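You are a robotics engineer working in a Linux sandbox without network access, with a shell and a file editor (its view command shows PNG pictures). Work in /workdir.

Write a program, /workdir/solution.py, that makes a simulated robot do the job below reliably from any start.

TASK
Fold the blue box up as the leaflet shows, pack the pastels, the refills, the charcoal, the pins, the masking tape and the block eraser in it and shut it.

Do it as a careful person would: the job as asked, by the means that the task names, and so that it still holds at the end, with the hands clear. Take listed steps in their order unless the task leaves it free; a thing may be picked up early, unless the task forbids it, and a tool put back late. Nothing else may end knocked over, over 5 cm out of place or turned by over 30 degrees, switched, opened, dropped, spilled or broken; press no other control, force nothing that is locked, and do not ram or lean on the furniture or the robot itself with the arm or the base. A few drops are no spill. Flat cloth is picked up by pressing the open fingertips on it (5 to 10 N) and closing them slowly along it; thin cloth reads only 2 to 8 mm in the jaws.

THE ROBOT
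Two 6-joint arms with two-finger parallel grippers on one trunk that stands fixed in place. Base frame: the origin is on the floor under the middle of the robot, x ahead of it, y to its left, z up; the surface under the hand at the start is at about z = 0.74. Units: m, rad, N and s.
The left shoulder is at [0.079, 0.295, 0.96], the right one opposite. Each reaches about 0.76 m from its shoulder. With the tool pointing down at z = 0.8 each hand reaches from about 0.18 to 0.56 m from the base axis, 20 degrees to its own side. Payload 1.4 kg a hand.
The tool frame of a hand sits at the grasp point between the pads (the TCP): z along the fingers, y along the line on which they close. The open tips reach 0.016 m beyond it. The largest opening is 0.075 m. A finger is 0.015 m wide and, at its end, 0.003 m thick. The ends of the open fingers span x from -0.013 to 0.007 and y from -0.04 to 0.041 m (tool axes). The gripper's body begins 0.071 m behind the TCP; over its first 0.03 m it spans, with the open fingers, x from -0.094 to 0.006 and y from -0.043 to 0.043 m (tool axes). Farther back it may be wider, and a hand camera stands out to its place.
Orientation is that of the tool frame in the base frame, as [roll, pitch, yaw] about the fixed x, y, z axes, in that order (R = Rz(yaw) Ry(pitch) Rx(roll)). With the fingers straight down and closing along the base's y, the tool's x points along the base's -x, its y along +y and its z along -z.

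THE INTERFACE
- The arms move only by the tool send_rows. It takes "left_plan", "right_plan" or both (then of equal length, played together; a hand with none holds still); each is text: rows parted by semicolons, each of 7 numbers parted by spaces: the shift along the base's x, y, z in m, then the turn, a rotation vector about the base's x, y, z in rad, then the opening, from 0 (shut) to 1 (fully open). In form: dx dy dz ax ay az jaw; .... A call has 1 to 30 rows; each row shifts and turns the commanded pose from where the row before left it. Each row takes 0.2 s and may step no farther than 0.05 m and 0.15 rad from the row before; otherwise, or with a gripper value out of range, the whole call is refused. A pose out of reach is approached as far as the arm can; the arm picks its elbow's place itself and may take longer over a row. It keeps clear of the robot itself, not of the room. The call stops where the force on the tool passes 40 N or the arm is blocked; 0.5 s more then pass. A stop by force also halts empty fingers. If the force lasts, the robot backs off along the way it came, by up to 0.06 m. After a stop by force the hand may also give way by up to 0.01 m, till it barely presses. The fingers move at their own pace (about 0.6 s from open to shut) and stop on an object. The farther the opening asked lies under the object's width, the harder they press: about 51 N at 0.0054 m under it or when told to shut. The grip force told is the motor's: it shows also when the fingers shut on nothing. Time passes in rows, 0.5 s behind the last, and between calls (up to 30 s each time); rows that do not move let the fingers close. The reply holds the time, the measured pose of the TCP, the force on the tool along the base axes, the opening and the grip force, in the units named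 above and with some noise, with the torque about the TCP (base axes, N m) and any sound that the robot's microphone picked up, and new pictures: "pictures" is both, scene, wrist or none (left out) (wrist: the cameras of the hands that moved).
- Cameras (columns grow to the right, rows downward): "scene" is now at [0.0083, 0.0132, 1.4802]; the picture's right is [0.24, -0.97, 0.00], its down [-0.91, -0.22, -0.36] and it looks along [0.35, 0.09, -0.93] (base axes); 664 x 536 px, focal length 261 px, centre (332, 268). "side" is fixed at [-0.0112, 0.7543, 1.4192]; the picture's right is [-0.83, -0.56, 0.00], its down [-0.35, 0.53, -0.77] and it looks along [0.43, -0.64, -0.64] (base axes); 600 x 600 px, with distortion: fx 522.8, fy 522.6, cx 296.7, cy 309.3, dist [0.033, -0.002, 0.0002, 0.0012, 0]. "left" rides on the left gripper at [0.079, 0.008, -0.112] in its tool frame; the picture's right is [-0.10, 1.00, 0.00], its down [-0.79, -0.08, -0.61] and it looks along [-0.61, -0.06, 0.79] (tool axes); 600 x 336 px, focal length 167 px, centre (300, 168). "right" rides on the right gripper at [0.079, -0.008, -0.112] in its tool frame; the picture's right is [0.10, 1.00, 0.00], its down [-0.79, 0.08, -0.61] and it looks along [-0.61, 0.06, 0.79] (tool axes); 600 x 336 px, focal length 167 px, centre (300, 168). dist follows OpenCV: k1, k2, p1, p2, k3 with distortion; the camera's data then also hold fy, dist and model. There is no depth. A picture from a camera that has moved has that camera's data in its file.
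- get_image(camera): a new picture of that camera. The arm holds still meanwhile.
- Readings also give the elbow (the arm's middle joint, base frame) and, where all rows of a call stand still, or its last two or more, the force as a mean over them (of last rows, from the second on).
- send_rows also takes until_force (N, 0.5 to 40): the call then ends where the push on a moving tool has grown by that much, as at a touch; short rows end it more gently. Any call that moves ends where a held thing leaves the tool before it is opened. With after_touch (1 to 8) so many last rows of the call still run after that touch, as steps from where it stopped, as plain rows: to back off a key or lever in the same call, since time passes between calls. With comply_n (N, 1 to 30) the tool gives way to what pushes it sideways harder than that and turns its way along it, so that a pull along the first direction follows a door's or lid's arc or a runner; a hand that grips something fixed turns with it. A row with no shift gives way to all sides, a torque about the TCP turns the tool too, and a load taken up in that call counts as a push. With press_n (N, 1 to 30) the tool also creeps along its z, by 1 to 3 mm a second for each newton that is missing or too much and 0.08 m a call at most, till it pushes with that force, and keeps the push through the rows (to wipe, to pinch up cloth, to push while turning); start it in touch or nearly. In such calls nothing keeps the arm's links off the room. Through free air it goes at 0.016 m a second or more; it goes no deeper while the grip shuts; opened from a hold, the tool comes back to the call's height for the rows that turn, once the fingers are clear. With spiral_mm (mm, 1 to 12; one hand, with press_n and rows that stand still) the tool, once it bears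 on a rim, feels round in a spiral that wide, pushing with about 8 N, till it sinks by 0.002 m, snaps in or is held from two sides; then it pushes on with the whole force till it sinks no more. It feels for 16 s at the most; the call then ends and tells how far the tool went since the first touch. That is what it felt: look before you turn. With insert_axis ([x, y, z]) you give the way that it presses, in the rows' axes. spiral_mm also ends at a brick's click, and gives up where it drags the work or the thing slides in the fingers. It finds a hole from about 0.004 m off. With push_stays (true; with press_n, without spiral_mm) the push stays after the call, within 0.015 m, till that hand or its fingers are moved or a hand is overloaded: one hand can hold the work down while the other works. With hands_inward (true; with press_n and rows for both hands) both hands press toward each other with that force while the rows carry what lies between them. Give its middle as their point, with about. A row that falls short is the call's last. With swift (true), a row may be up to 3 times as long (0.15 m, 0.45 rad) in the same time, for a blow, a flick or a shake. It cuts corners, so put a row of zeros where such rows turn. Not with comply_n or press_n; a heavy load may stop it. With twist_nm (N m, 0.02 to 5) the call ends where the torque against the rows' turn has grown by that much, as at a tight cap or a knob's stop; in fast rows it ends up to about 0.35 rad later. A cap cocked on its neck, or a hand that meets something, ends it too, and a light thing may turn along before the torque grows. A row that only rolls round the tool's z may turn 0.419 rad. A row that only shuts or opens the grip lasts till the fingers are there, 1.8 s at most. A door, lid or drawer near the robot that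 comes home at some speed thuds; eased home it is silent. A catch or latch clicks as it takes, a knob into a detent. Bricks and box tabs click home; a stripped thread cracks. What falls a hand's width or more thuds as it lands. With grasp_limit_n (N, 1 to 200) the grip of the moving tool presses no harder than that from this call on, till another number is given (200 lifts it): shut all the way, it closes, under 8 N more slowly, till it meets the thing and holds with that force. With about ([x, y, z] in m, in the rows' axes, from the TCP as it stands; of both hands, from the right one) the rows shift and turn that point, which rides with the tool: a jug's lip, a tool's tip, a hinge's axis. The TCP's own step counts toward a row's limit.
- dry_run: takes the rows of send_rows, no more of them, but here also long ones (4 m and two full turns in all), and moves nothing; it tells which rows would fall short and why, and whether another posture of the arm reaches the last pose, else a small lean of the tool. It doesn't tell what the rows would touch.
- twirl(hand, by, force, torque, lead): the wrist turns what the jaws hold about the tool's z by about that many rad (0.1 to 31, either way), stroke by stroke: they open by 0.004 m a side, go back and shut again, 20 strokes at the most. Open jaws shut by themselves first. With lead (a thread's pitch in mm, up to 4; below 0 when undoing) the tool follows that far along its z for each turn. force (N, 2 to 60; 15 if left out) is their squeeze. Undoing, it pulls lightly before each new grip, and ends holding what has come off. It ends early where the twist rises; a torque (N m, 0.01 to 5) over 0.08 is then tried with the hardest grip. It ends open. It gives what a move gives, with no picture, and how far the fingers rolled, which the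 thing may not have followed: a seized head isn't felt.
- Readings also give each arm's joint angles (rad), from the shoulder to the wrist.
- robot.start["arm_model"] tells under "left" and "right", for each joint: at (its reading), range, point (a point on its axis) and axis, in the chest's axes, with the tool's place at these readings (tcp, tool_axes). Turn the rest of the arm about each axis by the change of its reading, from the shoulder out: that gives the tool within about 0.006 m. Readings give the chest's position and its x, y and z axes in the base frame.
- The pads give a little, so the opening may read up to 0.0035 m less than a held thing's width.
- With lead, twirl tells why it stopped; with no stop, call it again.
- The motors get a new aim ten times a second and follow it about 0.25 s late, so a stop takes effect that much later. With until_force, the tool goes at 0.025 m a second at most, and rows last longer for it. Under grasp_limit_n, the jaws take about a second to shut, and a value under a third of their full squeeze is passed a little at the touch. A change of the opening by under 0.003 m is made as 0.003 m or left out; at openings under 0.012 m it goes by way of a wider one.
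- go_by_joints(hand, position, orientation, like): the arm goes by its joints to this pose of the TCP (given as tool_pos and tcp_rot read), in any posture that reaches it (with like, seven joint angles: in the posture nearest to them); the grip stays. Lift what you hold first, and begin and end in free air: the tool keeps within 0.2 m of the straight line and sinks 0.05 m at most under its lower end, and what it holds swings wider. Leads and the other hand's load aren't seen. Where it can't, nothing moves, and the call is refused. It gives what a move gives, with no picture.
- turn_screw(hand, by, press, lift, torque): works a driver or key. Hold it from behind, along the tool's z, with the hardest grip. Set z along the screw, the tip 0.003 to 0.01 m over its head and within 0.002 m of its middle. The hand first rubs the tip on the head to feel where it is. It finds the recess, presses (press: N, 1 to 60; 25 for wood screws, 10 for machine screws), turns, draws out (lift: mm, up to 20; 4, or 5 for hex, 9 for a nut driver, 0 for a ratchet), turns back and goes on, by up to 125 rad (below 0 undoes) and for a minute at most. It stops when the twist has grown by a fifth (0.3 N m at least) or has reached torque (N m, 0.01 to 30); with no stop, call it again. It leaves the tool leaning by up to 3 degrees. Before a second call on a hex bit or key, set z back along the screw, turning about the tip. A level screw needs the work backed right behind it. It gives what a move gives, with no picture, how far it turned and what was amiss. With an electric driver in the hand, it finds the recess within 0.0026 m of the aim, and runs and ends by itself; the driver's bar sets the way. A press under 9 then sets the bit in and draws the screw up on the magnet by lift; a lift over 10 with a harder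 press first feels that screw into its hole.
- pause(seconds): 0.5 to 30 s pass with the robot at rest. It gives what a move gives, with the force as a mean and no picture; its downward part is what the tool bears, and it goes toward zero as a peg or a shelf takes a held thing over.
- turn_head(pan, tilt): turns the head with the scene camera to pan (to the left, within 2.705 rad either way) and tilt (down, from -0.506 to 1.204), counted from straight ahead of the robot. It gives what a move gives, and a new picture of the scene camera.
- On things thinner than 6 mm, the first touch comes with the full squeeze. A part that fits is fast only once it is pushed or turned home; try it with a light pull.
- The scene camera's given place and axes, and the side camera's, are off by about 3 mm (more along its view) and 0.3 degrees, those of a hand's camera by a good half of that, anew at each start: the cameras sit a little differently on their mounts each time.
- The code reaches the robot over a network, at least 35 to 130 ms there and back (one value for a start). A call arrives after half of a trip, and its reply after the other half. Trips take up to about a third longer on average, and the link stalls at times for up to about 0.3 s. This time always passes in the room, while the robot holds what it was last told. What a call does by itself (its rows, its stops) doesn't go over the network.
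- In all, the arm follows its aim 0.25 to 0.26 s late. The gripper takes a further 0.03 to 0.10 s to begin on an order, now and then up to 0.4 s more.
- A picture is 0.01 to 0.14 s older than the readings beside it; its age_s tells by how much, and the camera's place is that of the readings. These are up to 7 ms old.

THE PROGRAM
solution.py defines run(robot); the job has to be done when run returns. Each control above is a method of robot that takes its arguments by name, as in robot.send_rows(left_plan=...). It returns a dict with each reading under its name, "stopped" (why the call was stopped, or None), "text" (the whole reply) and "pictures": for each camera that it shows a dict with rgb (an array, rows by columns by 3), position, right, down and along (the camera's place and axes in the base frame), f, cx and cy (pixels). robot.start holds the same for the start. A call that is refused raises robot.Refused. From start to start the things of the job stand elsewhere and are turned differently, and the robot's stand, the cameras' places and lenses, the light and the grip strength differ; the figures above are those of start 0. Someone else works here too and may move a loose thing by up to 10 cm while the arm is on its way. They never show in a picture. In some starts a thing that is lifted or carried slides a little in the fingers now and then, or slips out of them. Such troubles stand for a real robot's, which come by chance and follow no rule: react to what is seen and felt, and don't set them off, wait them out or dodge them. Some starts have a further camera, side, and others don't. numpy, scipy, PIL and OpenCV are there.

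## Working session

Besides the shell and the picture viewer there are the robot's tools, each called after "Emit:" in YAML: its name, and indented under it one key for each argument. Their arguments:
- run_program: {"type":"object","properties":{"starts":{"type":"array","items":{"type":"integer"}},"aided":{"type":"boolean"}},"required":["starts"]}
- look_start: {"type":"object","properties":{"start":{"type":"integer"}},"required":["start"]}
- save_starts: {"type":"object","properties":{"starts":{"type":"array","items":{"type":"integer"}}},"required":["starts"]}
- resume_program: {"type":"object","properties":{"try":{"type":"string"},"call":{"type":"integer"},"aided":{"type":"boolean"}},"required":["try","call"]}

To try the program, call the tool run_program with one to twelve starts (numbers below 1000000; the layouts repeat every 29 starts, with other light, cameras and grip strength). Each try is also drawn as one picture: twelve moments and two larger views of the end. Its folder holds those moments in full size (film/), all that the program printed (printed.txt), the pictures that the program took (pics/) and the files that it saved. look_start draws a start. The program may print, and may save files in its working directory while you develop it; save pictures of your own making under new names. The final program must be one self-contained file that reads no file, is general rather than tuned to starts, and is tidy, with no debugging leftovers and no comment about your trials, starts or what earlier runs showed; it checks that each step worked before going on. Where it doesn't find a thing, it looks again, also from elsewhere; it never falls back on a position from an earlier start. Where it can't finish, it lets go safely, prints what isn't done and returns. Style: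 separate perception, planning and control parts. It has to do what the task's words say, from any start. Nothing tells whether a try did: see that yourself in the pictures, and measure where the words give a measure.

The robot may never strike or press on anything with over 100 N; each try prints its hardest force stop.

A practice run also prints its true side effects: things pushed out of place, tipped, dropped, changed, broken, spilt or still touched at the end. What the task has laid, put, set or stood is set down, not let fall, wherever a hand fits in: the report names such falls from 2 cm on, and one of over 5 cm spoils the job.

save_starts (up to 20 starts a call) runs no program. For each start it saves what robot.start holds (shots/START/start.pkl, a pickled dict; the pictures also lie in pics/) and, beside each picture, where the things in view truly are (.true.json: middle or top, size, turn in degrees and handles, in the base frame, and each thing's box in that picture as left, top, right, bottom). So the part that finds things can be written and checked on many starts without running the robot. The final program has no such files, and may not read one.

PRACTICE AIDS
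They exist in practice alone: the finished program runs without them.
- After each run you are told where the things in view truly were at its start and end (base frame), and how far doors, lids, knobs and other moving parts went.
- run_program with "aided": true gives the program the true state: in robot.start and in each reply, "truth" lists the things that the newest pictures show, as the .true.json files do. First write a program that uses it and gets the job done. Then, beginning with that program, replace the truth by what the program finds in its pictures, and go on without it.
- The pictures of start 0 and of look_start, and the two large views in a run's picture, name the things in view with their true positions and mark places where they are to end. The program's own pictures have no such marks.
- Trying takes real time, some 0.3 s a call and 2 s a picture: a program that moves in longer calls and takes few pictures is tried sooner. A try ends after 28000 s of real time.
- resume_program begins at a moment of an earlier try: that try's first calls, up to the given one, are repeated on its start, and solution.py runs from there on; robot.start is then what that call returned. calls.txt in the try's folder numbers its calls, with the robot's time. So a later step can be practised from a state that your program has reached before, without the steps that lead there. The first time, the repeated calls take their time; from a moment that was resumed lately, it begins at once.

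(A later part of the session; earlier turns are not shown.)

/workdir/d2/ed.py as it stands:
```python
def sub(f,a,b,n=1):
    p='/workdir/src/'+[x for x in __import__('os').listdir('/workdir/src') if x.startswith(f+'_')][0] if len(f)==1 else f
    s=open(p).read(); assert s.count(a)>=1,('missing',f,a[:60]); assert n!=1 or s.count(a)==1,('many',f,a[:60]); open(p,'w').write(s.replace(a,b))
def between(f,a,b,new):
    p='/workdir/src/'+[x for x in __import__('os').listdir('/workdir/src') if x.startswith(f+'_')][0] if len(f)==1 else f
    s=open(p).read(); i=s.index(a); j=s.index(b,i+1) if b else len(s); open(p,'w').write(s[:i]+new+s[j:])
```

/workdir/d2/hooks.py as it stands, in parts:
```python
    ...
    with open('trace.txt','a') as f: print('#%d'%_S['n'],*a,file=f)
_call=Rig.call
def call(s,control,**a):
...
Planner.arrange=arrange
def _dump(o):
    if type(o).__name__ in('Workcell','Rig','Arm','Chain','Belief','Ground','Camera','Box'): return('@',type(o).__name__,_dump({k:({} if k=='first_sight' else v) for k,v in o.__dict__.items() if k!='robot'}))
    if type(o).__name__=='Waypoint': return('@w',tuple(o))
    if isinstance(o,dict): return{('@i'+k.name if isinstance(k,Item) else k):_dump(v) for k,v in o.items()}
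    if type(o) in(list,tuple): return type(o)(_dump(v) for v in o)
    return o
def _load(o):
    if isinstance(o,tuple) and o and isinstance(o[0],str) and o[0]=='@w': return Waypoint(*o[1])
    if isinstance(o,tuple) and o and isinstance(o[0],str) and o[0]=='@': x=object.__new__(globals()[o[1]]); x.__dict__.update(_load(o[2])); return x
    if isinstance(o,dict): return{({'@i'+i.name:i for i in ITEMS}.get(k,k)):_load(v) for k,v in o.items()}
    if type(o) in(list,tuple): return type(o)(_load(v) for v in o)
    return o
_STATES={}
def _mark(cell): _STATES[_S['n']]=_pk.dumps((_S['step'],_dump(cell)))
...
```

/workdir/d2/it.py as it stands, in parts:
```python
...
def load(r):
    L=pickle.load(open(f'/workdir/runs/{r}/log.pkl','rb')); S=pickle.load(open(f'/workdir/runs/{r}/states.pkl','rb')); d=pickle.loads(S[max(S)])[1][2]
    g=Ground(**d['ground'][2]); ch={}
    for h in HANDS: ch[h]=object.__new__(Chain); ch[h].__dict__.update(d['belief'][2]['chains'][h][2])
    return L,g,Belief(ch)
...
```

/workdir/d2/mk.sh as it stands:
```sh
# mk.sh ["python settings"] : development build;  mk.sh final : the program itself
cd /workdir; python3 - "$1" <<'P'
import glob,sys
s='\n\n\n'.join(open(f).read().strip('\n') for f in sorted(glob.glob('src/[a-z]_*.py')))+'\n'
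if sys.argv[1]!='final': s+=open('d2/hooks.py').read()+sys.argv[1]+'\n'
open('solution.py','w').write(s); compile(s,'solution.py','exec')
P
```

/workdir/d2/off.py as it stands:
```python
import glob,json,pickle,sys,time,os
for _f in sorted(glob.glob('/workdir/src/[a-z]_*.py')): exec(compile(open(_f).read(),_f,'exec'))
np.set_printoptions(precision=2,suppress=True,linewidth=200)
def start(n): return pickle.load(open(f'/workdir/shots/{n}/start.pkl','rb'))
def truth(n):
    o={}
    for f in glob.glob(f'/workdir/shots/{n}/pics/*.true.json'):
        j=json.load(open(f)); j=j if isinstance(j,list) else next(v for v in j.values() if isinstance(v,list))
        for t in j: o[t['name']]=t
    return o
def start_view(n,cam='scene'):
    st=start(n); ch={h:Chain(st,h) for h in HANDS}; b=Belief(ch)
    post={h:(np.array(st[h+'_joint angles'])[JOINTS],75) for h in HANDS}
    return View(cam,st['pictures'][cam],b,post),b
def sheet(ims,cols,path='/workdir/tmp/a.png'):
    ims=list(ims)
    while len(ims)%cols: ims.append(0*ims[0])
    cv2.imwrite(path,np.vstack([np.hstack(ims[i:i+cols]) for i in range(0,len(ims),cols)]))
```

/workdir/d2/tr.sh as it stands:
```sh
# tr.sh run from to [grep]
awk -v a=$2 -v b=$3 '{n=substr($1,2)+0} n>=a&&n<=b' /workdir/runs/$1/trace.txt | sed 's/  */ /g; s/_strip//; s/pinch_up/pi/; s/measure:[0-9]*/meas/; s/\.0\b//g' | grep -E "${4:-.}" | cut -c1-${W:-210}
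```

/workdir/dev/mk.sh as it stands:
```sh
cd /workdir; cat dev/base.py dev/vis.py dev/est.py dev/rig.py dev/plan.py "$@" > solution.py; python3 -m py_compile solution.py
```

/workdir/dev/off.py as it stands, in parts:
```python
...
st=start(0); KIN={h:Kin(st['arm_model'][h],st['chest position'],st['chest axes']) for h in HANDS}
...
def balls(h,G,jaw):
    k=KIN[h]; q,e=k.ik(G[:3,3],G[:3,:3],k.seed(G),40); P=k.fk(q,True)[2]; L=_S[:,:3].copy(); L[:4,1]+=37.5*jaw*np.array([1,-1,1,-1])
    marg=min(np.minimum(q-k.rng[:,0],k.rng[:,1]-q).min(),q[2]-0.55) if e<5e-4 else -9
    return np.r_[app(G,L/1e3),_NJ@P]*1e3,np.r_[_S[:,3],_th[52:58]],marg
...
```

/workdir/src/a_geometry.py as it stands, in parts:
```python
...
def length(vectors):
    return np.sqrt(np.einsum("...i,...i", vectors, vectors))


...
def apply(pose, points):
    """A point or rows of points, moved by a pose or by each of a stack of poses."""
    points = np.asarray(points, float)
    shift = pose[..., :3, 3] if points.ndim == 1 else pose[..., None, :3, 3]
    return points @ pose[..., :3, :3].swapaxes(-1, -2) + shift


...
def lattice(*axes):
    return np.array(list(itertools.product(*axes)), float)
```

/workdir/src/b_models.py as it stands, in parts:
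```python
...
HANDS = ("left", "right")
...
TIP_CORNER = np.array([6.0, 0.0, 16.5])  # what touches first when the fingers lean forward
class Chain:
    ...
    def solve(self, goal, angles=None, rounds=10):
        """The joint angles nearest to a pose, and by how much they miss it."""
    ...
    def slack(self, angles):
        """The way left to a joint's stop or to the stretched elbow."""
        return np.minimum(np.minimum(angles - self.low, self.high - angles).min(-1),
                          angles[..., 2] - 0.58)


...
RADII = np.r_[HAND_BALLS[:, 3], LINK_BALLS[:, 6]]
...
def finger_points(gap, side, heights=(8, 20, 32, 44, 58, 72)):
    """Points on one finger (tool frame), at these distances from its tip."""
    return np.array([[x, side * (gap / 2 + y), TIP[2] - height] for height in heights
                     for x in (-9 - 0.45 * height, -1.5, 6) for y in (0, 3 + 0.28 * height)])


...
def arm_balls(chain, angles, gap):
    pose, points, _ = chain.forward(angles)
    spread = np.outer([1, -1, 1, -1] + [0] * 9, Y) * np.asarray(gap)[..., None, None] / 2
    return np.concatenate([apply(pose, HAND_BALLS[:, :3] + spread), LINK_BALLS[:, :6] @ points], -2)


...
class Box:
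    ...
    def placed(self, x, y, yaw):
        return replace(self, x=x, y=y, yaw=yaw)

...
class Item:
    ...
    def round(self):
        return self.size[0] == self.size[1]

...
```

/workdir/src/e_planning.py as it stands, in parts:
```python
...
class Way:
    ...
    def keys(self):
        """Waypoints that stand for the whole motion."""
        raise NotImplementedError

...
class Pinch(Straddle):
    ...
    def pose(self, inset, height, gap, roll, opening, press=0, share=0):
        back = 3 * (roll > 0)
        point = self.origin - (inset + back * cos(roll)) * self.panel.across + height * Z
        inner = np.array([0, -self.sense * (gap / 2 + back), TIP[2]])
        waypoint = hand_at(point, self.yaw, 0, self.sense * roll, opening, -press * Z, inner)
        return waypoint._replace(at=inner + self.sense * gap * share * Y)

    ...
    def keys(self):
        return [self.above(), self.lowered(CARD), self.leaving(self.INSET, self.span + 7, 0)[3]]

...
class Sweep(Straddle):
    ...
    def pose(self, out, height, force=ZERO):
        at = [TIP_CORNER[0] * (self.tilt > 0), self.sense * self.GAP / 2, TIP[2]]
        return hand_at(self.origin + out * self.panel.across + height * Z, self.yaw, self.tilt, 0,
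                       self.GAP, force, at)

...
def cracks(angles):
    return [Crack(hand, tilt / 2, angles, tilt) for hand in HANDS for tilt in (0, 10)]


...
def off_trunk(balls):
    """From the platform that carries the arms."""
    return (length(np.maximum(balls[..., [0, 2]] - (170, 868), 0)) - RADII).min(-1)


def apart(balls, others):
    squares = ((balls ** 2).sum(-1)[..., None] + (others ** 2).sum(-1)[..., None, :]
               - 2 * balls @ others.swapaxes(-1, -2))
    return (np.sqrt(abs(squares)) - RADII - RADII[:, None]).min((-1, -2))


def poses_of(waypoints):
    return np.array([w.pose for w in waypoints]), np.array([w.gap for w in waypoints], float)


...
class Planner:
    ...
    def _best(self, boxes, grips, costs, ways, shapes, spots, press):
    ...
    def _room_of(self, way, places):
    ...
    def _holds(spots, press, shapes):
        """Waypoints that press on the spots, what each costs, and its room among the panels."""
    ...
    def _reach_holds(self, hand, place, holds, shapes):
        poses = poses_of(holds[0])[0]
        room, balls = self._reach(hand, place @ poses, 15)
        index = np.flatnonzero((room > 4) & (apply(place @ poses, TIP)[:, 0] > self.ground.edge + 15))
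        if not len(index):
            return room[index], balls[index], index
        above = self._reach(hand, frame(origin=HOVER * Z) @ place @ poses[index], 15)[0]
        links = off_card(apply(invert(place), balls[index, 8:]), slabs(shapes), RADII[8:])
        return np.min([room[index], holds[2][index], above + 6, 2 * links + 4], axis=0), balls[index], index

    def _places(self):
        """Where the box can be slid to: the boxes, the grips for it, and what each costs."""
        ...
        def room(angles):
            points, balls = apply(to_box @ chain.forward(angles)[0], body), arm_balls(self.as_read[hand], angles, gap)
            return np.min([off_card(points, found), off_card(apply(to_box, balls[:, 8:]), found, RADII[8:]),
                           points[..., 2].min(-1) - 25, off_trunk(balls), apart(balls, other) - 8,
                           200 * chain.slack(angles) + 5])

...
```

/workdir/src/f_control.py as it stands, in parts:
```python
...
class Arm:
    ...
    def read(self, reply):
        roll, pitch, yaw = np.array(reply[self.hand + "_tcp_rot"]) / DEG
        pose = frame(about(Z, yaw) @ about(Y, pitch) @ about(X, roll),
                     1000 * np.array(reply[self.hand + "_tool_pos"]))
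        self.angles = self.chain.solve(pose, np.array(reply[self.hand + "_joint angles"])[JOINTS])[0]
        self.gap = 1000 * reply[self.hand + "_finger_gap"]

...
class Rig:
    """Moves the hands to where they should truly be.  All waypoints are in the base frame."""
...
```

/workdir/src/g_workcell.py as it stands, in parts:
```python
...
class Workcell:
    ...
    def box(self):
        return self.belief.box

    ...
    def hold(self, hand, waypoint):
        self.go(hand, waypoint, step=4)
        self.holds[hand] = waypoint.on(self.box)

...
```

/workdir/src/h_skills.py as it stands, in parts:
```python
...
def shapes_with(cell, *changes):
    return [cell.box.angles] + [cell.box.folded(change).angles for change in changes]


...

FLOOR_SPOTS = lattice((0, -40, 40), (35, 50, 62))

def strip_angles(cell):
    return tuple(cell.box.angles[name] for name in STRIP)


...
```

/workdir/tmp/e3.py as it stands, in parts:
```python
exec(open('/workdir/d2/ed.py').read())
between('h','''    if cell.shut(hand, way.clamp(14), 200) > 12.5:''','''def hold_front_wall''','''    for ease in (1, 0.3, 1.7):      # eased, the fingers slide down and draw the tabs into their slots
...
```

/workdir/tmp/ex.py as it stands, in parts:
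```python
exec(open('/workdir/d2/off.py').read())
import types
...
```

```bash
cd /workdir; cat > d2/st.py <<'P'
exec(open('/workdir/d2/off.py').read()); exec(open('/workdir/d2/hooks.py').read().split("def _dump")[0].split("_call=Rig.call")[0])
_h=open('/workdir/d2/hooks.py').read(); exec(_h[_h.index('def _load'):_h.index('_STATES={}')])
def state(run,n):
    d=pickle.load(open(f'/workdir/runs/{run}/states.pkl','rb')); k=max(x for x in d if x<=n); step,c=pickle.loads(d[k]); c=_load(c); c.rig.belief=c.belief
    for h in HANDS: c.rig.arms[h].chain=c.belief.chains[h]
    return c
P
cat > tmp/a1.py <<'P'
exec(open('/workdir/d2/st.py').read())
c=state('106_start116',372); P=c.planner; print(c.box.x,c.box.y,c.box.yaw,strip_angles(c),'edge',c.ground.edge,c.ground.limit)
ways=cracks(strip_angles(c)); shapes=shapes_with(c); holds=P._holds(FLOOR_SPOTS,23,shapes)
boxes,grips,costs=P._places(); print(len(boxes)); A=np.array([[b.x,b.y,b.yaw] for b in boxes]); print(A.min(0),A.max(0))
def parts(box,way,holds=holds):
    pl=box.pose[None]; room,balls=P._room_of(way,pl); room=room[0]; balls=balls[0]
    own,ob,idx=P._reach_holds('left',box.pose,holds,shapes)
    if not len(idx): return room,-99,-99,None
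    ap=apart(ob[:,None],balls).min(1)-12; k=np.argmax(np.minimum(own,ap))
    return room,own[k],ap[k],(holds[0][idx[k]],ob[k])
for yaw in (-24,-8,8,24):
    print('yaw',yaw)
    for x in (345,375,405,435,465):
        print(x,' '.join('%3.0f/%3.0f/%3.0f |'%tuple(np.clip(parts(c.box.placed(x,y,yaw),ways[0])[:3],-99,99)) for y in (-150,-105,-60,-15,30,75)))
P
export OMP_NUM_THREADS=1 OPENBLAS_NUM_THREADS=1; python3 tmp/a1.py
```

```text
372.81780434170935 -6.009838223918019 1.6858452856685933 (np.float64(0.546518020133889), np.float64(0.15009032851385026), np.float64(20.029090207709984)) edge 300.0 610.2438219810657
451
[375. -30. -32.] [475.  75.  40.]
yaw -24
345 -99/  9/-87 | -99/ 12/-96 | -99/ 19/-99 | -99/-93/-95 | -99/ 19/-97 | -99/ 19/-96 |
375 -99/ 19/-92 | -99/ 19/-86 | -99/ 19/-95 | -99/ 19/-98 | -99/ 19/-96 | -99/ 19/-95 |
405 -99/ 19/-94 | -99/ 19/-89 | -99/ 19/-88 | -99/ 19/-96 | -99/ 11/-95 | -99/  8/-93 |
435 -99/ 19/-97 | -99/ 19/-92 | -99/  9/-85 | -99/ 20/-90 | -99/ 19/-95 | -99/ 19/-98 |
465 -99/ 19/-99 | -99/ 19/-95 | -99/ 19/-91 | -99/  9/-85 | -99/ 21/-89 | -99/ 19/-93 |
yaw -8
345 -99/  9/-91 | -99/ 19/-99 | -99/  8/-99 | -99/  9/-99 | -99/  9/-99 | -99/  9/-99 |
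375 -99/ 19/-89 | -99/  7/-94 | -99/  6/-99 | -99/  9/-99 | -99/  9/-99 | -99/  9/-98 |
405 -99/  9/-96 | -99/  9/-88 | -99/ 19/-95 | -99/  8/-98 | -99/  9/-97 | -99/  9/-96 |
435 -99/  9/-99 | -99/ 19/-94 | -99/ 19/-88 | -99/ 19/-95 | -99/ 19/-99 | -99/ 19/-99 |
465 -99/  9/-99 | -99/ 19/-97 | -99/ 19/-91 | -99/ 19/-87 | -99/ 19/-93 | -99/ 19/-97 |
yaw 8
345 -99/ 19/-97 | -99/  9/-99 | -99/ 19/-99 | -99/  9/-99 | -99/ 24/-99 | -99/  9/-99 |
375 -99/ 19/-90 | -99/ 19/-99 | -99/ 20/-99 | -99/ 20/-99 | -99/ 16/-99 | -99/  9/-99 |
405 -99/ 19/-94 | -99/ 19/-94 | -99/ 19/-99 | -99/ 19/-99 | -99/ 18/-99 | -99/  9/-99 |
435 -99/ 19/-97 | -99/ 19/-89 | -99/ 19/-96 | -99/ 19/-99 | -99/ 19/-99 | -99/  9/-99 |
465 -99/ 19/-99 | -99/  9/-96 | -99/ 19/-88 | -99/ 19/-95 | -99/ 19/-98 | -99/-93/-99 |
yaw 24
345 -99/  6/-99 | -99/ 15/-99 | -99/ -5/-99 | -99/ -5/-99 | -99/ -6/-99 | -99/  9/-99 |
375 -99/ 19/-95 | -99/  9/-99 | -99/  9/-99 | -99/ 11/-99 | -99/ 20/-99 | -99/ 20/-99 |
405 -99/ 43/-91 | -99/ 19/-99 | -99/ 19/-99 | -99/ 20/-99 | -99/ 20/-99 | -99/ 20/-99 |
435 -99/ 19/-97 | -99/ 19/-91 | -99/ 19/-99 | -99/ 19/-99 | -99/ 20/-99 | -99/ 20/-99 |
465 -99/ 19/-99 | -99/ 19/-95 | -99/ 19/-93 | -99/ 19/-99 | -99/ 20/-99 | -99/ 20/-99 |
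```

View /workdir/runs/106_start116/film.png

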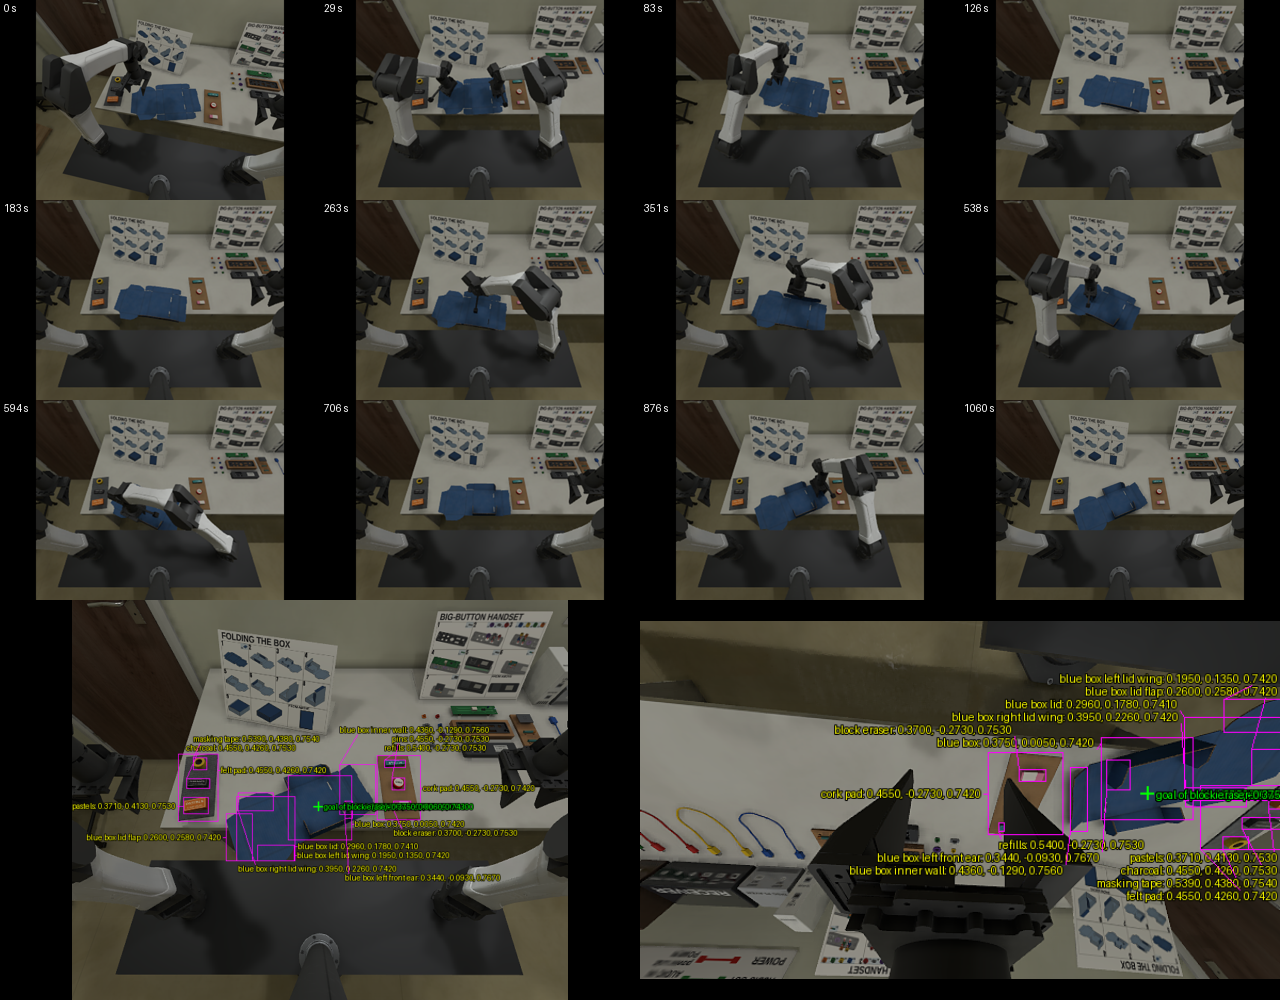

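```bash
cd /workdir; sed -i 's/ways\[0\])/ways[2])/' tmp/a1.py; cat >> tmp/a1.py <<'P'
def detail(box,way):
    poses,gaps=poses_of(way.keys()); ang,miss=P.chains['right'].solve(box.pose@poses); b=arm_balls(P.as_read['right'],ang,gaps)
    print('slack',(150*P.chains['right'].slack(ang)).round(0)); print('trunk',off_trunk(b).round(0))
    print('ground',[round(float(P.ground.room(apply(box.pose,np.vstack([apply(p,finger_points(g,s,(0,20))) for s in (1,-1)]))).min())) for p,g in zip(poses,gaps)]); print('low',[round(float(np.vstack([apply(p,finger_points(g,s,(0,20))) for s in (1,-1)])[:,2].min())) for p,g in zip(poses,gaps)])
    r=parts(box,way); print('apart',apart(r[3][1][None],b).round(0),r[:3])
for pl in((375,0,24),(405,-15,8),(435,-15,8)): print(pl); detail(c.box.placed(*pl),ways[2])
P
python3 tmp/a1.py
```

```text
372.81780434170935 -6.009838223918019 1.6858452856685933 (np.float64(0.546518020133889), np.float64(0.15009032851385026), np.float64(20.029090207709984)) edge 300.0 610.2438219810657
451
[375. -30. -32.] [475.  75.  40.]
yaw -24
345 -26/ 14/-16 | -26/ 14/-20 | -26/ 43/-21 | -26/ 43/-24 | -26/ 19/-23 | -99/ 19/-29 |
375 -23/ 14/-14 | -21/ 14/-18 | -21/ 43/-20 | -21/ 19/-22 | -99/ 43/-24 | -99/ 19/-31 |
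405  -2/ 14/-13 |   2/ 14/-16 |   6/ 43/-18 | -99/ 19/-19 | -99/ 14/-27 | -99/ 14/-22 |
435 -14/ 14/-11 | -22/ 14/-15 |   2/ 43/-16 | -99/  9/-24 | -99/ 14/-20 | -99/ 19/  2 |
465  -2/ 14/-10 | -18/ 24/-13 | -99/  9/-17 | -99/  9/-15 | -99/ 19/  2 | -99/ 43/ 10 |
yaw -8
345  11/  9/ -9 |  13/ 14/-11 |  14/ 14/-12 |  14/ 14/-16 |   9/ 14/-20 | -99/ 43/-25 |
375 -10/  9/ -9 | -10/ 14/-11 | -10/ 14/-12 |  22/ 14/-14 | -99/ 14/-17 | -99/ 19/-17 |
405  -3/  9/ -8 |  -7/  9/-10 | -10/ 14/-12 |   8/ 14/-13 | -99/  9/-17 | -99/ 43/ -5 |
435 -10/  9/ -8 |  -6/  9/ -8 | -10/ 14/-11 | -99/  9/-14 | -99/ 43/-14 | -99/ 19/ -1 |
465 -14/  9/ -7 | -22/  9/ -8 | -99/  9/-10 | -99/ 43/-13 | -99/ 43/ -4 | -99/ 19/ 14 |
yaw 8
345 -10/  9/ -5 | -14/  9/ -7 | -14/  9/ -8 |  28/  9/-10 |  20/  9/-12 | -99/  9/-11 |
375  -2/  9/ -6 |  -2/  9/ -7 | -14/  9/ -9 |  28/  9/-10 |   7/  9/-11 | -99/ 14/-16 |
405 -10/  9/ -6 | -20/  9/ -8 | -14/  9/ -9 |  24/  9/-10 | -99/  9/ -8 | -99/ 52/-11 |
435 -10/  9/ -7 | -11/  9/ -8 | -14/  9/ -9 |   3/  9/-10 | -99/  9/-13 | -99/ 19/ -2 |
465  -7/  9/ -7 |   5/  9/ -8 | -14/  9/ -9 | -99/ 14/ -9 | -99/ 16/ -4 | -99/ 19/ 12 |
yaw 24
345 -10/  6/ -5 | -10/  6/ -6 |  -6/  6/ -8 |  28/  5/-10 |  28/  5/-11 | -99/  4/-13 |
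375 -99/ 19/ -6 | -22/  9/ -6 |  -6/  9/ -5 |  28/  9/ -3 |  27/  9/ -4 | -99/  9/ -7 |
405 -99/  9/ -5 | -99/  9/ -4 |  -6/  9/ -3 |  23/  9/ -3 |  -6/  9/ -5 | -99/ 19/-11 |
435 -99/  9/ -3 | -99/  9/ -2 | -99/  9/ -2 | -99/  9/ -4 | -99/  9/-12 | -99/ 19/ -2 |
465 -99/  9/ -1 | -99/  9/ -1 | -99/  9/ -3 | -99/  9/ -5 | -99/ 19/ -5 | -99/ 19/  9 |
(375, 0, 24)
slack [ 51.  75.  82.  87. 105. 102.  96. 103. 109. 112. 114.  72.  79.  60.  47.]
trunk [72. 67. 68. 74. 84. 87. 86. 87. 77. 80. 85. 72. 70. 73. 78.]
ground [18, 30, 38, 54, 70, 98, 110, 102, 62, 94, 122, 98, 94, 126, 134]
low [54, 5, 4, 24, 49, 65, 65, 63, 8, 31, 42, 28, 13, 46, 82]
apart [203. 199. 186. 167. 123.  67.  43.  64. 138. 108.  42.  17.  21.   9.   9.] (np.float64(28.0), np.float64(8.81972205862598), np.float64(-2.813047291805006))
(405, -15, 8)
slack [108. 108. 107. 112. 135. 110.  97. 109. 130. 125. 124.  43.  50.  32.  24.]
trunk [84. 79. 79. 83. 90. 89. 86. 89. 85. 87. 87. 67. 66. 67. 73.]
ground [-6, 6, 18, 30, 50, 78, 94, 82, 38, 74, 106, 78, 74, 110, 122]
low [54, 5, 4, 24, 49, 65, 65, 63, 8, 31, 42, 28, 13, 46, 82]
apart [203. 201. 189. 169. 126.  69.  45.  66. 140. 110.  44.  13.  13.   2.  15.] (np.float64(24.056426013079502), np.float64(8.81972205862598), np.float64(-9.78785568427935))
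(435, -15, 8)
slack [ 94. 108. 107. 112. 122.  99.  85.  98. 130. 125. 111.  29.  36.  14.   3.]
trunk [79. 74. 75. 79. 86. 85. 82. 84. 80. 83. 82. 60. 59. 59. 63.]
ground [-6, 6, 18, 30, 50, 78, 94, 82, 38, 74, 106, 78, 74, 110, 122]
low [54, 5, 4, 24, 49, 65, 65, 63, 8, 31, 42, 28, 13, 46, 82]
apart [203. 201. 189. 169. 126.  70.  46.  67. 141. 111.  45.  14.  16.   2.  16.] (np.float64(3.4409984974673624), np.float64(8.81972205862598), np.float64(-9.626741281941847))
```

```bash
cd /workdir; cat > tmp/a2.py <<'P'
exec(open('/workdir/d2/st.py').read())
c=state('106_start119',200); P=c.planner
for q in ([0.87,0.54,2.314,-0.315,1.917,0.427],[0.628,0.404,2.657,-0.589,1.562,0.015],[1.036,0.687,2.005,-0.158,1.925,0.431],[0.998,0.63,2.129,-0.256,1.891,0.398]):
    b=arm_balls(P.as_read['left'],np.array(q),15); d=length(np.maximum(b[:,[0,2]]-(170,868),0))-RADII; k=d.argmin(); print(k,b[k].round(),d[k].round())
import time
for run,n in (('106_start116',372),('106_start117',345),('106_start119',195),('106_start114',303),('102_start108',271),('102_start130',413)):
    c=state(run,n); P=c.planner; ways=cracks(strip_angles(c)); shapes=shapes_with(c)
    for spots in (FLOOR_SPOTS,np.r_[lattice((0,),(35,50,62,82,100))],np.r_[lattice((0,),(35,50,62,82,100)),lattice((30,-30),(50,85))]):
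        t=time.time(); a=P._best([c.box],[None],[0],ways,shapes,spots,23); p=P._best(*P._places(),ways,shapes,spots,23)
        f=lambda p:'room %.0f at %.0f,%.0f,%.0f tilt %s hold %s'%(p.room,p.box.x,p.box.y,p.box.yaw,p.way.tilt,apply(p.hold.pose,TIP_CORNER)[:2].round()) if p.box else 'none'
        print(run,len(spots),'here',f(a),'| moved',f(p),'%.1fs'%(time.time()-t))
P
python3 tmp/a2.py
```

```text
10 [207.  75. 792.] 7.0
10 [205. 192. 791.] 5.0
10 [202.  -3. 793.] 2.0
10 [203.  22. 793.] 3.0
106_start116 9 here room -12 at 373,-6,2 tilt 0 hold [ 0. 62.] | moved room -3 at 375,0,24 tilt 0 hold [ 0. 62.] 13.8s
106_start116 5 here room 11 at 373,-6,2 tilt 0 hold [  0. 100.] | moved room 20 at 415,-15,16 tilt 0 hold [  0. 100.] 2.5s
106_start116 9 here room 11 at 373,-6,2 tilt 0 hold [  0. 100.] | moved room 20 at 415,-15,16 tilt 0 hold [  0. 100.] 3.7s
106_start117 9 here room -11 at 389,-46,-2 tilt 0 hold [ 0. 62.] | moved room -4 at 365,-90,24 tilt 0 hold [ 0. 62.] 12.8s
106_start117 5 here room 19 at 389,-46,-2 tilt 0 hold [  0. 100.] | moved room 20 at 385,-90,0 tilt 0 hold [  0. 100.] 7.9s
106_start117 9 here room 19 at 389,-46,-2 tilt 0 hold [  0. 100.] | moved room 20 at 385,-90,0 tilt 0 hold [  0. 100.] 10.1s
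106_start119 9 here room -4 at 369,-75,-0 tilt 0 hold [ 0. 62.] | moved room 3 at 355,-135,16 tilt 0 hold [ 0. 62.] 13.9s
106_start119 5 here room 20 at 369,-75,-0 tilt 0 hold [  0. 100.] | moved room 20 at 375,-75,0 tilt 0 hold [  0. 100.] 10.0s
106_start119 9 here room 20 at 369,-75,-0 tilt 0 hold [  0. 100.] | moved room 20 at 375,-75,0 tilt 0 hold [  0. 100.] 13.5s
106_start114 9 here none | moved room 4 at 345,45,24 tilt 0 hold [ 0. 62.] 5.0s
106_start114 5 here none | moved room 20 at 375,45,16 tilt 10 hold [  0. 100.] 3.2s
106_start114 9 here none | moved room 20 at 375,45,16 tilt 10 hold [  0. 100.] 4.0s
102_start108 9 here none | moved room 7 at 365,-30,24 tilt 0 hold [ 0. 62.] 15.5s
102_start108 5 here none | moved room 20 at 375,-45,0 tilt 0 hold [  0. 100.] 4.8s
102_start108 9 here none | moved room 20 at 375,-45,0 tilt 0 hold [  0. 100.] 6.1s
102_start130 9 here room 10 at 449,-48,8 tilt 0 hold [ 0. 62.] | moved room 11 at 445,-45,8 tilt 0 hold [ 0. 62.] 13.3s
102_start130 5 here room 10 at 449,-48,8 tilt 0 hold [ 0. 62.] | moved room 20 at 375,-30,8 tilt 0 hold [ 0. 82.] 5.9s
102_start130 9 here room 10 at 449,-48,8 tilt 0 hold [ 0. 62.] | moved room 20 at 375,-30,8 tilt 0 hold [ 0. 82.] 7.3s
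```

```bash
cd /workdir; cat > tmp/e4.py <<'P'
exec(open('/workdir/d2/ed.py').read())
sub('h','FLOOR_SPOTS = lattice((0, -40, 40), (35, 50, 62))','STRIP_HOLDS = np.r_[lattice((0, -40, 40), (35, 50, 62)), [(0, 82), (0, 100)]]')
sub('h','FLOOR_SPOTS','STRIP_HOLDS',2)
sub('e','''        return np.min([room[index], holds[2][index], above + 6, 2 * links + 4], axis=0), balls[index], index''','''        rooms = [room[index], holds[2][index], above + 6, 2 * links + 4, off_trunk(balls[index]) - 5]
        return np.min(rooms, axis=0), balls[index], index''')
P
python3 tmp/e4.py; W=170 bash d2/tr.sh 106_start114 10 114 'Pinch|Sweep|Drag|meas|=>|TROU|drag'| head -24; W=170 bash d2/tr.sh 106_start117 10 155 'Pinch|Sweep|Drag|meas|=>|TROU|drag' | head -34
```

```text
#12 Pinch near room 20 hand=left cost=0 offset=0 sense=-1 roll=44 -> 355,45,16 by Drag
#14 see drag:2465 l 226/228 box 441,69,-6 (err 3.8,1.9,-0.3) 
#16 touch drag:2468 l -0.6 -> -0.1 mount [ 0.7 1.3 -2.1] F 8
#20 touch drag:2468 r 0.7 -> 0.1 mount [ 0.9 -0.6 -0.6] F 8
#25 see drag:2486 l 223/225 box 423,66,-3 (err 3.3,2.2,0.1) 
#30 see drag:2486 l 227/236 box 407,63,0 (err 2.9,2.2,0.3) 
#35 see drag:2486 l 226/227 box 392,60,4 (err 2.9,2.5,-0.3) 
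#40 see drag:2486 l 222/225 box 377,55,7 (err 3.2,1.1,0.2) 
#45 see drag:2486 l 228/245 box 366,53,10 (err 1.9,1.7,0.3) 
#50 see drag:2486 l 229/230 box 360,49,12 (err 2,1.3,0.4) 
#55 see drag:2486 l 221/222 box 357,45,15 (err 1.2,2.3,-0.2) 
#56 Pinch near room 18 hand=left cost=0 offset=0 sense=-1 roll=44 
#70 see meas r 152/244 box 372,50,15 (err -1.5,0.1,0.2) nea=20/16 s0.41
#73 see meas r+l 263/423 box 374,50,16 (err -0.3,-0.1,0.5) nea=34/16 s0.06
#73 => @12 pi ('near',) box 374,50,16 (err -0.3,-0.1,0.5) nea=34/16
#73 Sweep near room 20 hand=right cost=1 offset=-36 sense=1 tilt=0 peak=154 hold 0,150 
#93 see meas r 207/225 box 374,52,15 (err 0.2,2.3,0.4) nea=18/16 s0.95
#93 => @73 sweep_over ('near', 154, 5) box 374,52,15 (err 0.2,2.3,0.4) nea=18/16
#93 Sweep near room 20 hand=right cost=1 offset=-36 sense=1 tilt=0 peak=154 hold 0,150 
#114 see meas r 125/145 box 380,50,17 (err -0.4,0,0.3) nea=83/81 s1.00
#114 => @93 sweep_over ('near', 154, 5) box 380,50,17 (err -0.4,0,0.3) nea=83/81
#114 Pinch far room 20 hand=left cost=2 offset=-36 sense=1 roll=44 
#12 Pinch near room 20 hand=right cost=0 offset=0 sense=1 roll=44 -> 365,-105,-8 by Drag
#14 see drag:2465 l 226/227 box 460,-65,41 (err -2.8,-2.9,-0.7) 
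#16 touch drag:2468 l -1.1 -> -0.2 mount [ 1.2 0. -1.1] F 13
#18 touch drag:2468 r -1.5 -> -0.3 mount [ 0.4 0.6 -0.1] F 6
#23 see drag:2486 l 255/255 box 445,-71,32 (err -4.8,-3,-0) 
#28 see drag:2486 l 254/254 box 430,-79,24 (err -3.7,-3.1,-0.4) 
#33 see drag:2486 l 225/225 box 409,-88,17 (err -2.9,-2.2,0) 
#38 see drag:2486 l 239/239 box 382,-97,13 (err -1.6,-2,-0.1) 
#43 see drag:2486 l 231/231 box 365,-102,8 (err -0.7,-1.9,-0.5) 
#48 see drag:2486 l 54/54 box 351,-105,6 (err -0.4,-1.6,-0.2) 
#53 see drag:2486 l 62/63 box 349,-105,5 (err 0,-1.8,-0.6) 
#58 see drag:2486 l 60/61 box 348,-105,5 (err -0.3,-2.1,0.1) 
#59 Pinch near room 20 hand=right cost=0 offset=0 sense=1 roll=44 -> 365,-90,-8 by Drag
#61 see drag:2465 l 268/268 box 350,-104,5 (err 1.9,-1.3,0.4) 
#63 touch drag:2468 l -1.1 -> -0.3 mount [ 1.1 0.1 -0.7] F 12
#65 touch drag:2468 r -1.2 -> -0.3 mount [ 0.4 0.6 -0. ] F 14
#70 see drag:2486 l 270/270 box 356,-94,-1 (err -0.3,-2.9,-0) 
#75 see drag:2486 l 271/280 box 360,-88,-5 (err 0.8,-3.5,0) 
#80 see drag:2486 l 269/273 box 363,-89,-6 (err 1.9,-3.2,-0.1) 
#85 see drag:2486 l 269/269 box 364,-90,-7 (err 1.7,-3.3,-0.8) 
#86 Pinch near room 18 hand=right cost=0 offset=0 sense=1 roll=44 
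#99 see meas l 185/237 box 378,-91,-6 (err 0.1,-1.9,-0.4) nea=31/13 s0.15
#102 see meas l+r 370/472 box 378,-91,-6 (err 0,-2.3,-0.5) nea=33/13 s0.18
#102 => @12 pi ('near',) box 378,-91,-6 (err 0,-2.3,-0.5) nea=33/13
#102 Sweep near room 20 hand=right cost=1 offset=-36 sense=1 tilt=0 peak=154 hold 0,150 
#123 see meas r 219/222 box 379,-89,-7 (err 1.2,0.2,-0.6) nea=13/13 s0.96
#123 => @102 sweep_over ('near', 154, 5) box 379,-89,-7 (err 1.2,0.2,-0.6) nea=13/13
#123 Pinch near room 14 hand=right cost=2 offset=-36 sense=1 roll=44 
#135 see meas l 244/261 box 386,-91,-5 (err -0.7,-2.3,-0.5) nea=26/25 s0.86
#135 => @123 pi ('near',) box 386,-91,-5 (err -0.7,-2.3,-0.5) nea=26/25
#135 Sweep near room 20 hand=right cost=1 offset=-36 sense=1 tilt=0 peak=154 hold 0,150 
#155 see meas r 177/192 box 389,-91,-5 (err 0,-0.5,-0.8) nea=86/84 !nfe=0/-8 !nbe=-0/-8 s0.82
#155 => @135 sweep_over ('near', 154, 5) box 389,-91,-5 (err 0,-0.5,-0.8) nea=86/84 !nfe=0/-8 !nbe=-0/-8
#155 Pinch far room 20 hand=right cost=0 offset=0 sense=-1 roll=44 
```

```bash
cd /workdir; W=170 bash d2/tr.sh 106_start116 74 303 'Pinch|Sweep|Ear|meas|=>|TROU|STOP'
```

```text
#74 see meas r 173/189 box 427,-22,-13 (err -4.3,0.4,-0.4) nea=84/83 s1.00
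#74 => @55 sweep_over ('near', 154, 5) box 427,-22,-13 (err -4.3,0.4,-0.4) nea=84/83
#74 Pinch far room 20 hand=right cost=2 offset=36 sense=-1 roll=44 -> 375,-15,-8 by WallGrip
#83 Pinch far room 16 hand=right cost=2 offset=36 sense=-1 roll=44 
#94 STOP pi:2533 stopped in row 10 (right hand): the force on the tool passed its limit at 40 N (the readings are fro
#94 TROUBLE Trouble stopped in row 10 (right hand): the force on the tool passed its limit at 40 N (
#98 see meas l 34/178 box 384,-14,-8 (err 26.9,-11.1,0.9) far=-5/0 s0.02
#101 see meas l+r 129/308 box 384,-14,-8 (err 26.9,-11.1,0.9) far=-5/0 s0.21
#104 see meas s 258/309 box 351,-3,-9 (err -5.6,0.2,-0.2) far=1 s0.91
#106 see meas r 160/179 box 351,-2,-9 (err -5.6,0.5,-0.3) far=0/0 s0.83
#106 => @74 pi ('far',) box 351,-2,-9 (err -5.6,0.5,-0.3) far=0/0
#106 Pinch far room 20 hand=right cost=2 offset=36 sense=-1 roll=44 
#118 see meas l 66/173 box 354,-3,-9 (err 20.8,-4.9,-0.3) far=-5/14 s0.63
#121 see meas l+r 276/326 box 327,1,-9 (err -5.6,-0.7,0.1) far=14/14 s0.83
#121 => @106 pi ('far',) box 327,1,-9 (err -5.6,-0.7,0.1) far=14/14
#121 Pinch far room 20 hand=right cost=0 offset=0 sense=-1 roll=44 
#136 see meas l 65/170 box 329,2,-9 (err 24.1,-2.1,0.1) far=-5/18 s0.62
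#139 see meas l+r 136/352 box 329,2,-9 (err 24.1,-2.1,0.1) far=-5/18 s0.58
#142 see meas s 281/289 box 300,5,-9 (err -5.3,0.7,-0.3) far=17 s1.00
#144 see meas l 141/170 box 299,3,-9 (err -6.2,-0.7,0) far=17/18 s0.80
#144 => @121 pi ('far',) box 299,3,-9 (err -6.2,-0.7,0) far=17/18
#144 Sweep far room 20 hand=right cost=0 offset=0 sense=-1 tilt=0 peak=154 hold 0,150 
#164 see meas l 109/122 box 297,10,-12 (err -2.9,1.9,-0.8) far=87/83 !fbe=1/-4 s0.81
#164 => @144 sweep_over ('far', 154, 5) box 297,10,-12 (err -2.9,1.9,-0.8) far=87/83 !fbe=1/-4
#166 see meas l 159/209 box 295,6,-11 (err -5.1,-2.1,-0.4) nea=80/82 s0.49
#169 see meas l+r 250/384 box 295,6,-11 (err -4.7,-1.9,-0.3) nea=80/82 s0.39
#169 => @164 <lambda> () box 295,6,-11 (err -4.7,-1.9,-0.3) nea=80/82
#169 Sweep near room 20 hand=right cost=1 offset=-36 sense=1 tilt=0 peak=154 hold 0,150 -> 375,-30,0 by WallGrip
#177 Sweep near room 20 hand=right cost=1 offset=-36 sense=1 tilt=0 peak=154 hold 0,150 
#198 see meas l 251/308 box 377,-30,0 (err -3.2,-1.6,0.2) nea=84/86 !nfe=-1/-8 !nbe=-1/-8 s0.63
#198 => @169 sweep_over ('near', 154, 5) box 377,-30,0 (err -3.2,-1.6,0.2) nea=84/86 !nfe=-1/-8 !nbe=-1/-8
#200 see meas l 119/139 box 375,-28,-1 (err -5,0.3,-0.6) far=85/83 !fbe=1/-4 s1.00
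#200 => @198 <lambda> () box 375,-28,-1 (err -5,0.3,-0.6) far=85/83 !fbe=1/-4
#200 Pinch inner room 20 hand=right cost=5 offset=15 sense=-1 roll=44 -> 375,-15,0 by WallGrip
#208 Pinch inner room 20 hand=right cost=5 offset=15 sense=-1 roll=44 
#222 see meas r 113/126 box 368,-9,-1 (err -7.8,-10.1,-0.7) !top=0/7 inn=18/3 !nfe=-1/-7 s0.83
#222 => @200 pi ('inner',) box 368,-9,-1 (err -7.8,-10.1,-0.7) !top=0/7 inn=18/3 !nfe=-1/-7
#222 EarTurn near front ear room 20 hand=right cost=2 first=16 peak=146 hold 0,150 
#242 see meas r 147/168 box 373,8,4 (err -4.9,-0.6,-0.6) !top=0/7 !inn=14/3 nfe=81/80 !nbe=-2/-8 s1.00
#242 => @222 turn_ear ('near front ear', 146) box 373,8,4 (err -4.9,-0.6,-0.6) !top=0/7 !inn=14/3 nfe=81/80 !nbe=-2/-8
#242 EarTurn far front ear room 20 hand=right cost=0 first=0 peak=146 hold 0,150 
#255 STOP turn_ear:2578 stopped in row 26 (right hand): the held thing left the tool; the commanded pose is now the measured
#263 see meas r 35/161 box 374,8,5 (err 65,-26.2,30.8) !top=0/10 !inn=12/3 !far=84/29 ffe=87/27 s0.00
#266 see meas r+l 70/300 box 374,8,5 (err 65,-26.2,30.8) !top=0/10 !inn=12/3 !far=84/29 ffe=83/27 s0.00
#269 see meas s 164/321 box 316,28,-22 (err 7,-6,3.8) !inn=12/3 !nbe=-2/-8 ffe=17 s1.00
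#271 see meas r 84/175 box 316,28,-22 (err 7,-6,3.8) !top=0/10 !inn=12/3 !far=84/29 ffe=17/27 s0.05
#274 see meas r+l 203/305 box 308,26,-26 (err -1.3,-8.5,0) !top=0/10 !inn=10/3 !far=61/29 ffe=17/27 s0.03
#274 => @242 turn_ear ('far front ear', 146) box 308,26,-26 (err -1.3,-8.5,0) !top=0/10 !inn=10/3 !far=61/29 ffe=17/27
#274 EarTurn far front ear room 20 hand=right cost=0 first=17 peak=146 hold 0,150 -> 375,-30,0 by WallGrip
#283 EarTurn far front ear room 20 hand=right cost=0 first=17 peak=146 hold 0,150 
#303 see meas r 159/160 box 376,-27,-1 (err -2.8,0.2,0.2) !top=0/10 !inn=18/3 !far=50/45 ffe=85/84 s1.00
#303 => @274 turn_ear ('far front ear', 146) box 376,-27,-1 (err -2.8,0.2,0.2) !top=0/10 !inn=18/3 !far=50/45 ffe=85/84
#303 EarTurn near back ear room 20 hand=left cost=3 first=24 peak=157 hold 0,-100 
```

```bash
cd /workdir; bash d2/mk.sh "RESUME=('106_start116',242); UNTIL=6; WATCH=('turn_ear',); CAMS=('scene','w'); FINE=6; STEPS[6]=('x',lambda c:attempt(c,{'far front ear':(-10,110,10)},turn_ear,'far front ear',146))"; python3 -c "import solution" && echo ok
```

```text
ok
```

Emit:
resume_program:
  try: "106_start116"
  call: 242
  aided: true

```text
start 116: the program ran to its end; ended at 565 s after 50 calls; force stops 1, the hardest at 40 N; side effects: none; picture: runs/107_start116/film.png
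truly, at the start (base frame, m): blue box middle [0.448, -0.008, 0.741], turned 14.0 degrees; pastels middle [0.371, 0.411, 0.753], turned -77.0 degrees; blue box inside top [0.448, -0.006, 0.743], turned 14.0 degrees; refills middle [0.54, -0.273, 0.753], turned 94.0 degrees; charcoal middle [0.455, 0.424, 0.753], turned -87.0 degrees; pins middle [0.455, -0.273, 0.753], turned 84.0 degrees; masking tape middle [0.539, 0.437, 0.754], turned -78.0 degrees; block eraser middle [0.37, -0.273, 0.753], turned 93.0 degrees; blue box left lid wing middle [0.295, 0.153, 0.741], turned to 0.0 degrees (shut 90.0, open 0.0); blue box lid middle [0.402, 0.177, 0.741], turned to 0.0 degrees (shut 90.0, open 0.0); blue box lid flap middle [0.381, 0.262, 0.741], turned to 0.0 degrees (shut 90.0, open 0.0); blue box back wall middle [0.424, 0.087, 0.741], turned to -0.0 degrees (shut 90.0, open 0.0); blue box left back ear middle [0.308, 0.057, 0.741], turned to 0.0 degrees (shut 90.0, open 0.0); blue box right lid wing middle [0.508, 0.206, 0.741], turned to 0.0 degrees (shut 90.0, open 0.0); blue box right back ear middle [0.541, 0.115, 0.741], turned to 0.0 degrees (shut 90.0, open 0.0); cork pad middle [0.455, -0.273, 0.742], turned 90.0 degrees
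truly, at the end (base frame, m): blue box middle [0.338, 0.032, 0.742], turned -15.0 degrees; pastels middle [0.371, 0.411, 0.753], turned -77.0 degrees; blue box inside top [0.338, 0.033, 0.743], turned -15.0 degrees; refills middle [0.54, -0.273, 0.753], turned 94.0 degrees; charcoal middle [0.455, 0.424, 0.753], turned -87.0 degrees; pins middle [0.455, -0.273, 0.753], turned 84.0 degrees; masking tape middle [0.539, 0.437, 0.754], turned -78.0 degrees; block eraser middle [0.37, -0.273, 0.753], turned 93.0 degrees; blue box left lid wing middle [0.282, 0.247, 0.742], turned to 0.4 degrees (shut 90.0, open 0.0); felt pad middle [0.455, 0.424, 0.742], turned -81.0 degrees; blue box lid flap middle [0.41, 0.3, 0.742], turned to 0.6 degrees (shut 90.0, open 0.0); blue box lid middle [0.387, 0.215, 0.742], turned to 0.1 degrees (shut 90.0, open 0.0); blue box left back ear middle [0.265, 0.152, 0.765], turned to -7.7 degrees (shut 90.0, open 0.0); cork pad middle [0.455, -0.273, 0.742], turned 90.0 degrees; blue box back wall middle [0.363, 0.126, 0.742], turned to -0.1 degrees (shut 90.0, open 0.0); blue box inner wall middle [0.298, -0.113, 0.749], turned to 3.1 degrees (shut 90.0, open 0.0)
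truly, parts that move: blue box left lid wing turns from 90 (shut) to 0 (open) degrees: 0 at the start, 0 to 0.4 on the way, 0.4 at the end; blue box lid turns from 90 (shut) to 0 (open) degrees: 0 at the start, 0 to 3.9 on the way, 0.1 at the end; blue box lid flap turns from 90 (shut) to 0 (open) degrees: 0 at the start, 0 to 0.6 on the way, 0.6 at the end; blue box back wall turns from 90 (shut) to 0 (open) degrees: -0 at the start, -5.1 to 0.9 on the way, -0.1 at the end; blue box left back ear turns from 90 (shut) to 0 (open) degrees: 0 at the start, -22.5 to 0 on the way, -7.7 at the end; blue box right lid wing turns from 90 (shut) to 0 (open) degrees: 0 at the start, 0 to 0.8 on the way, 0.7 at the end; blue box right back ear turns from 90 (shut) to 0 (open) degrees: 0 at the start, -19 to 0.6 on the way, -3.3 at the end; blue box left front ear turns from 90 (shut) to 0 (open) degrees: -0 at the start, -22.2 to 139.9 on the way, 80.1 at the end
| 6@242 tu:68 | END@291 t=564 cpu=3
```

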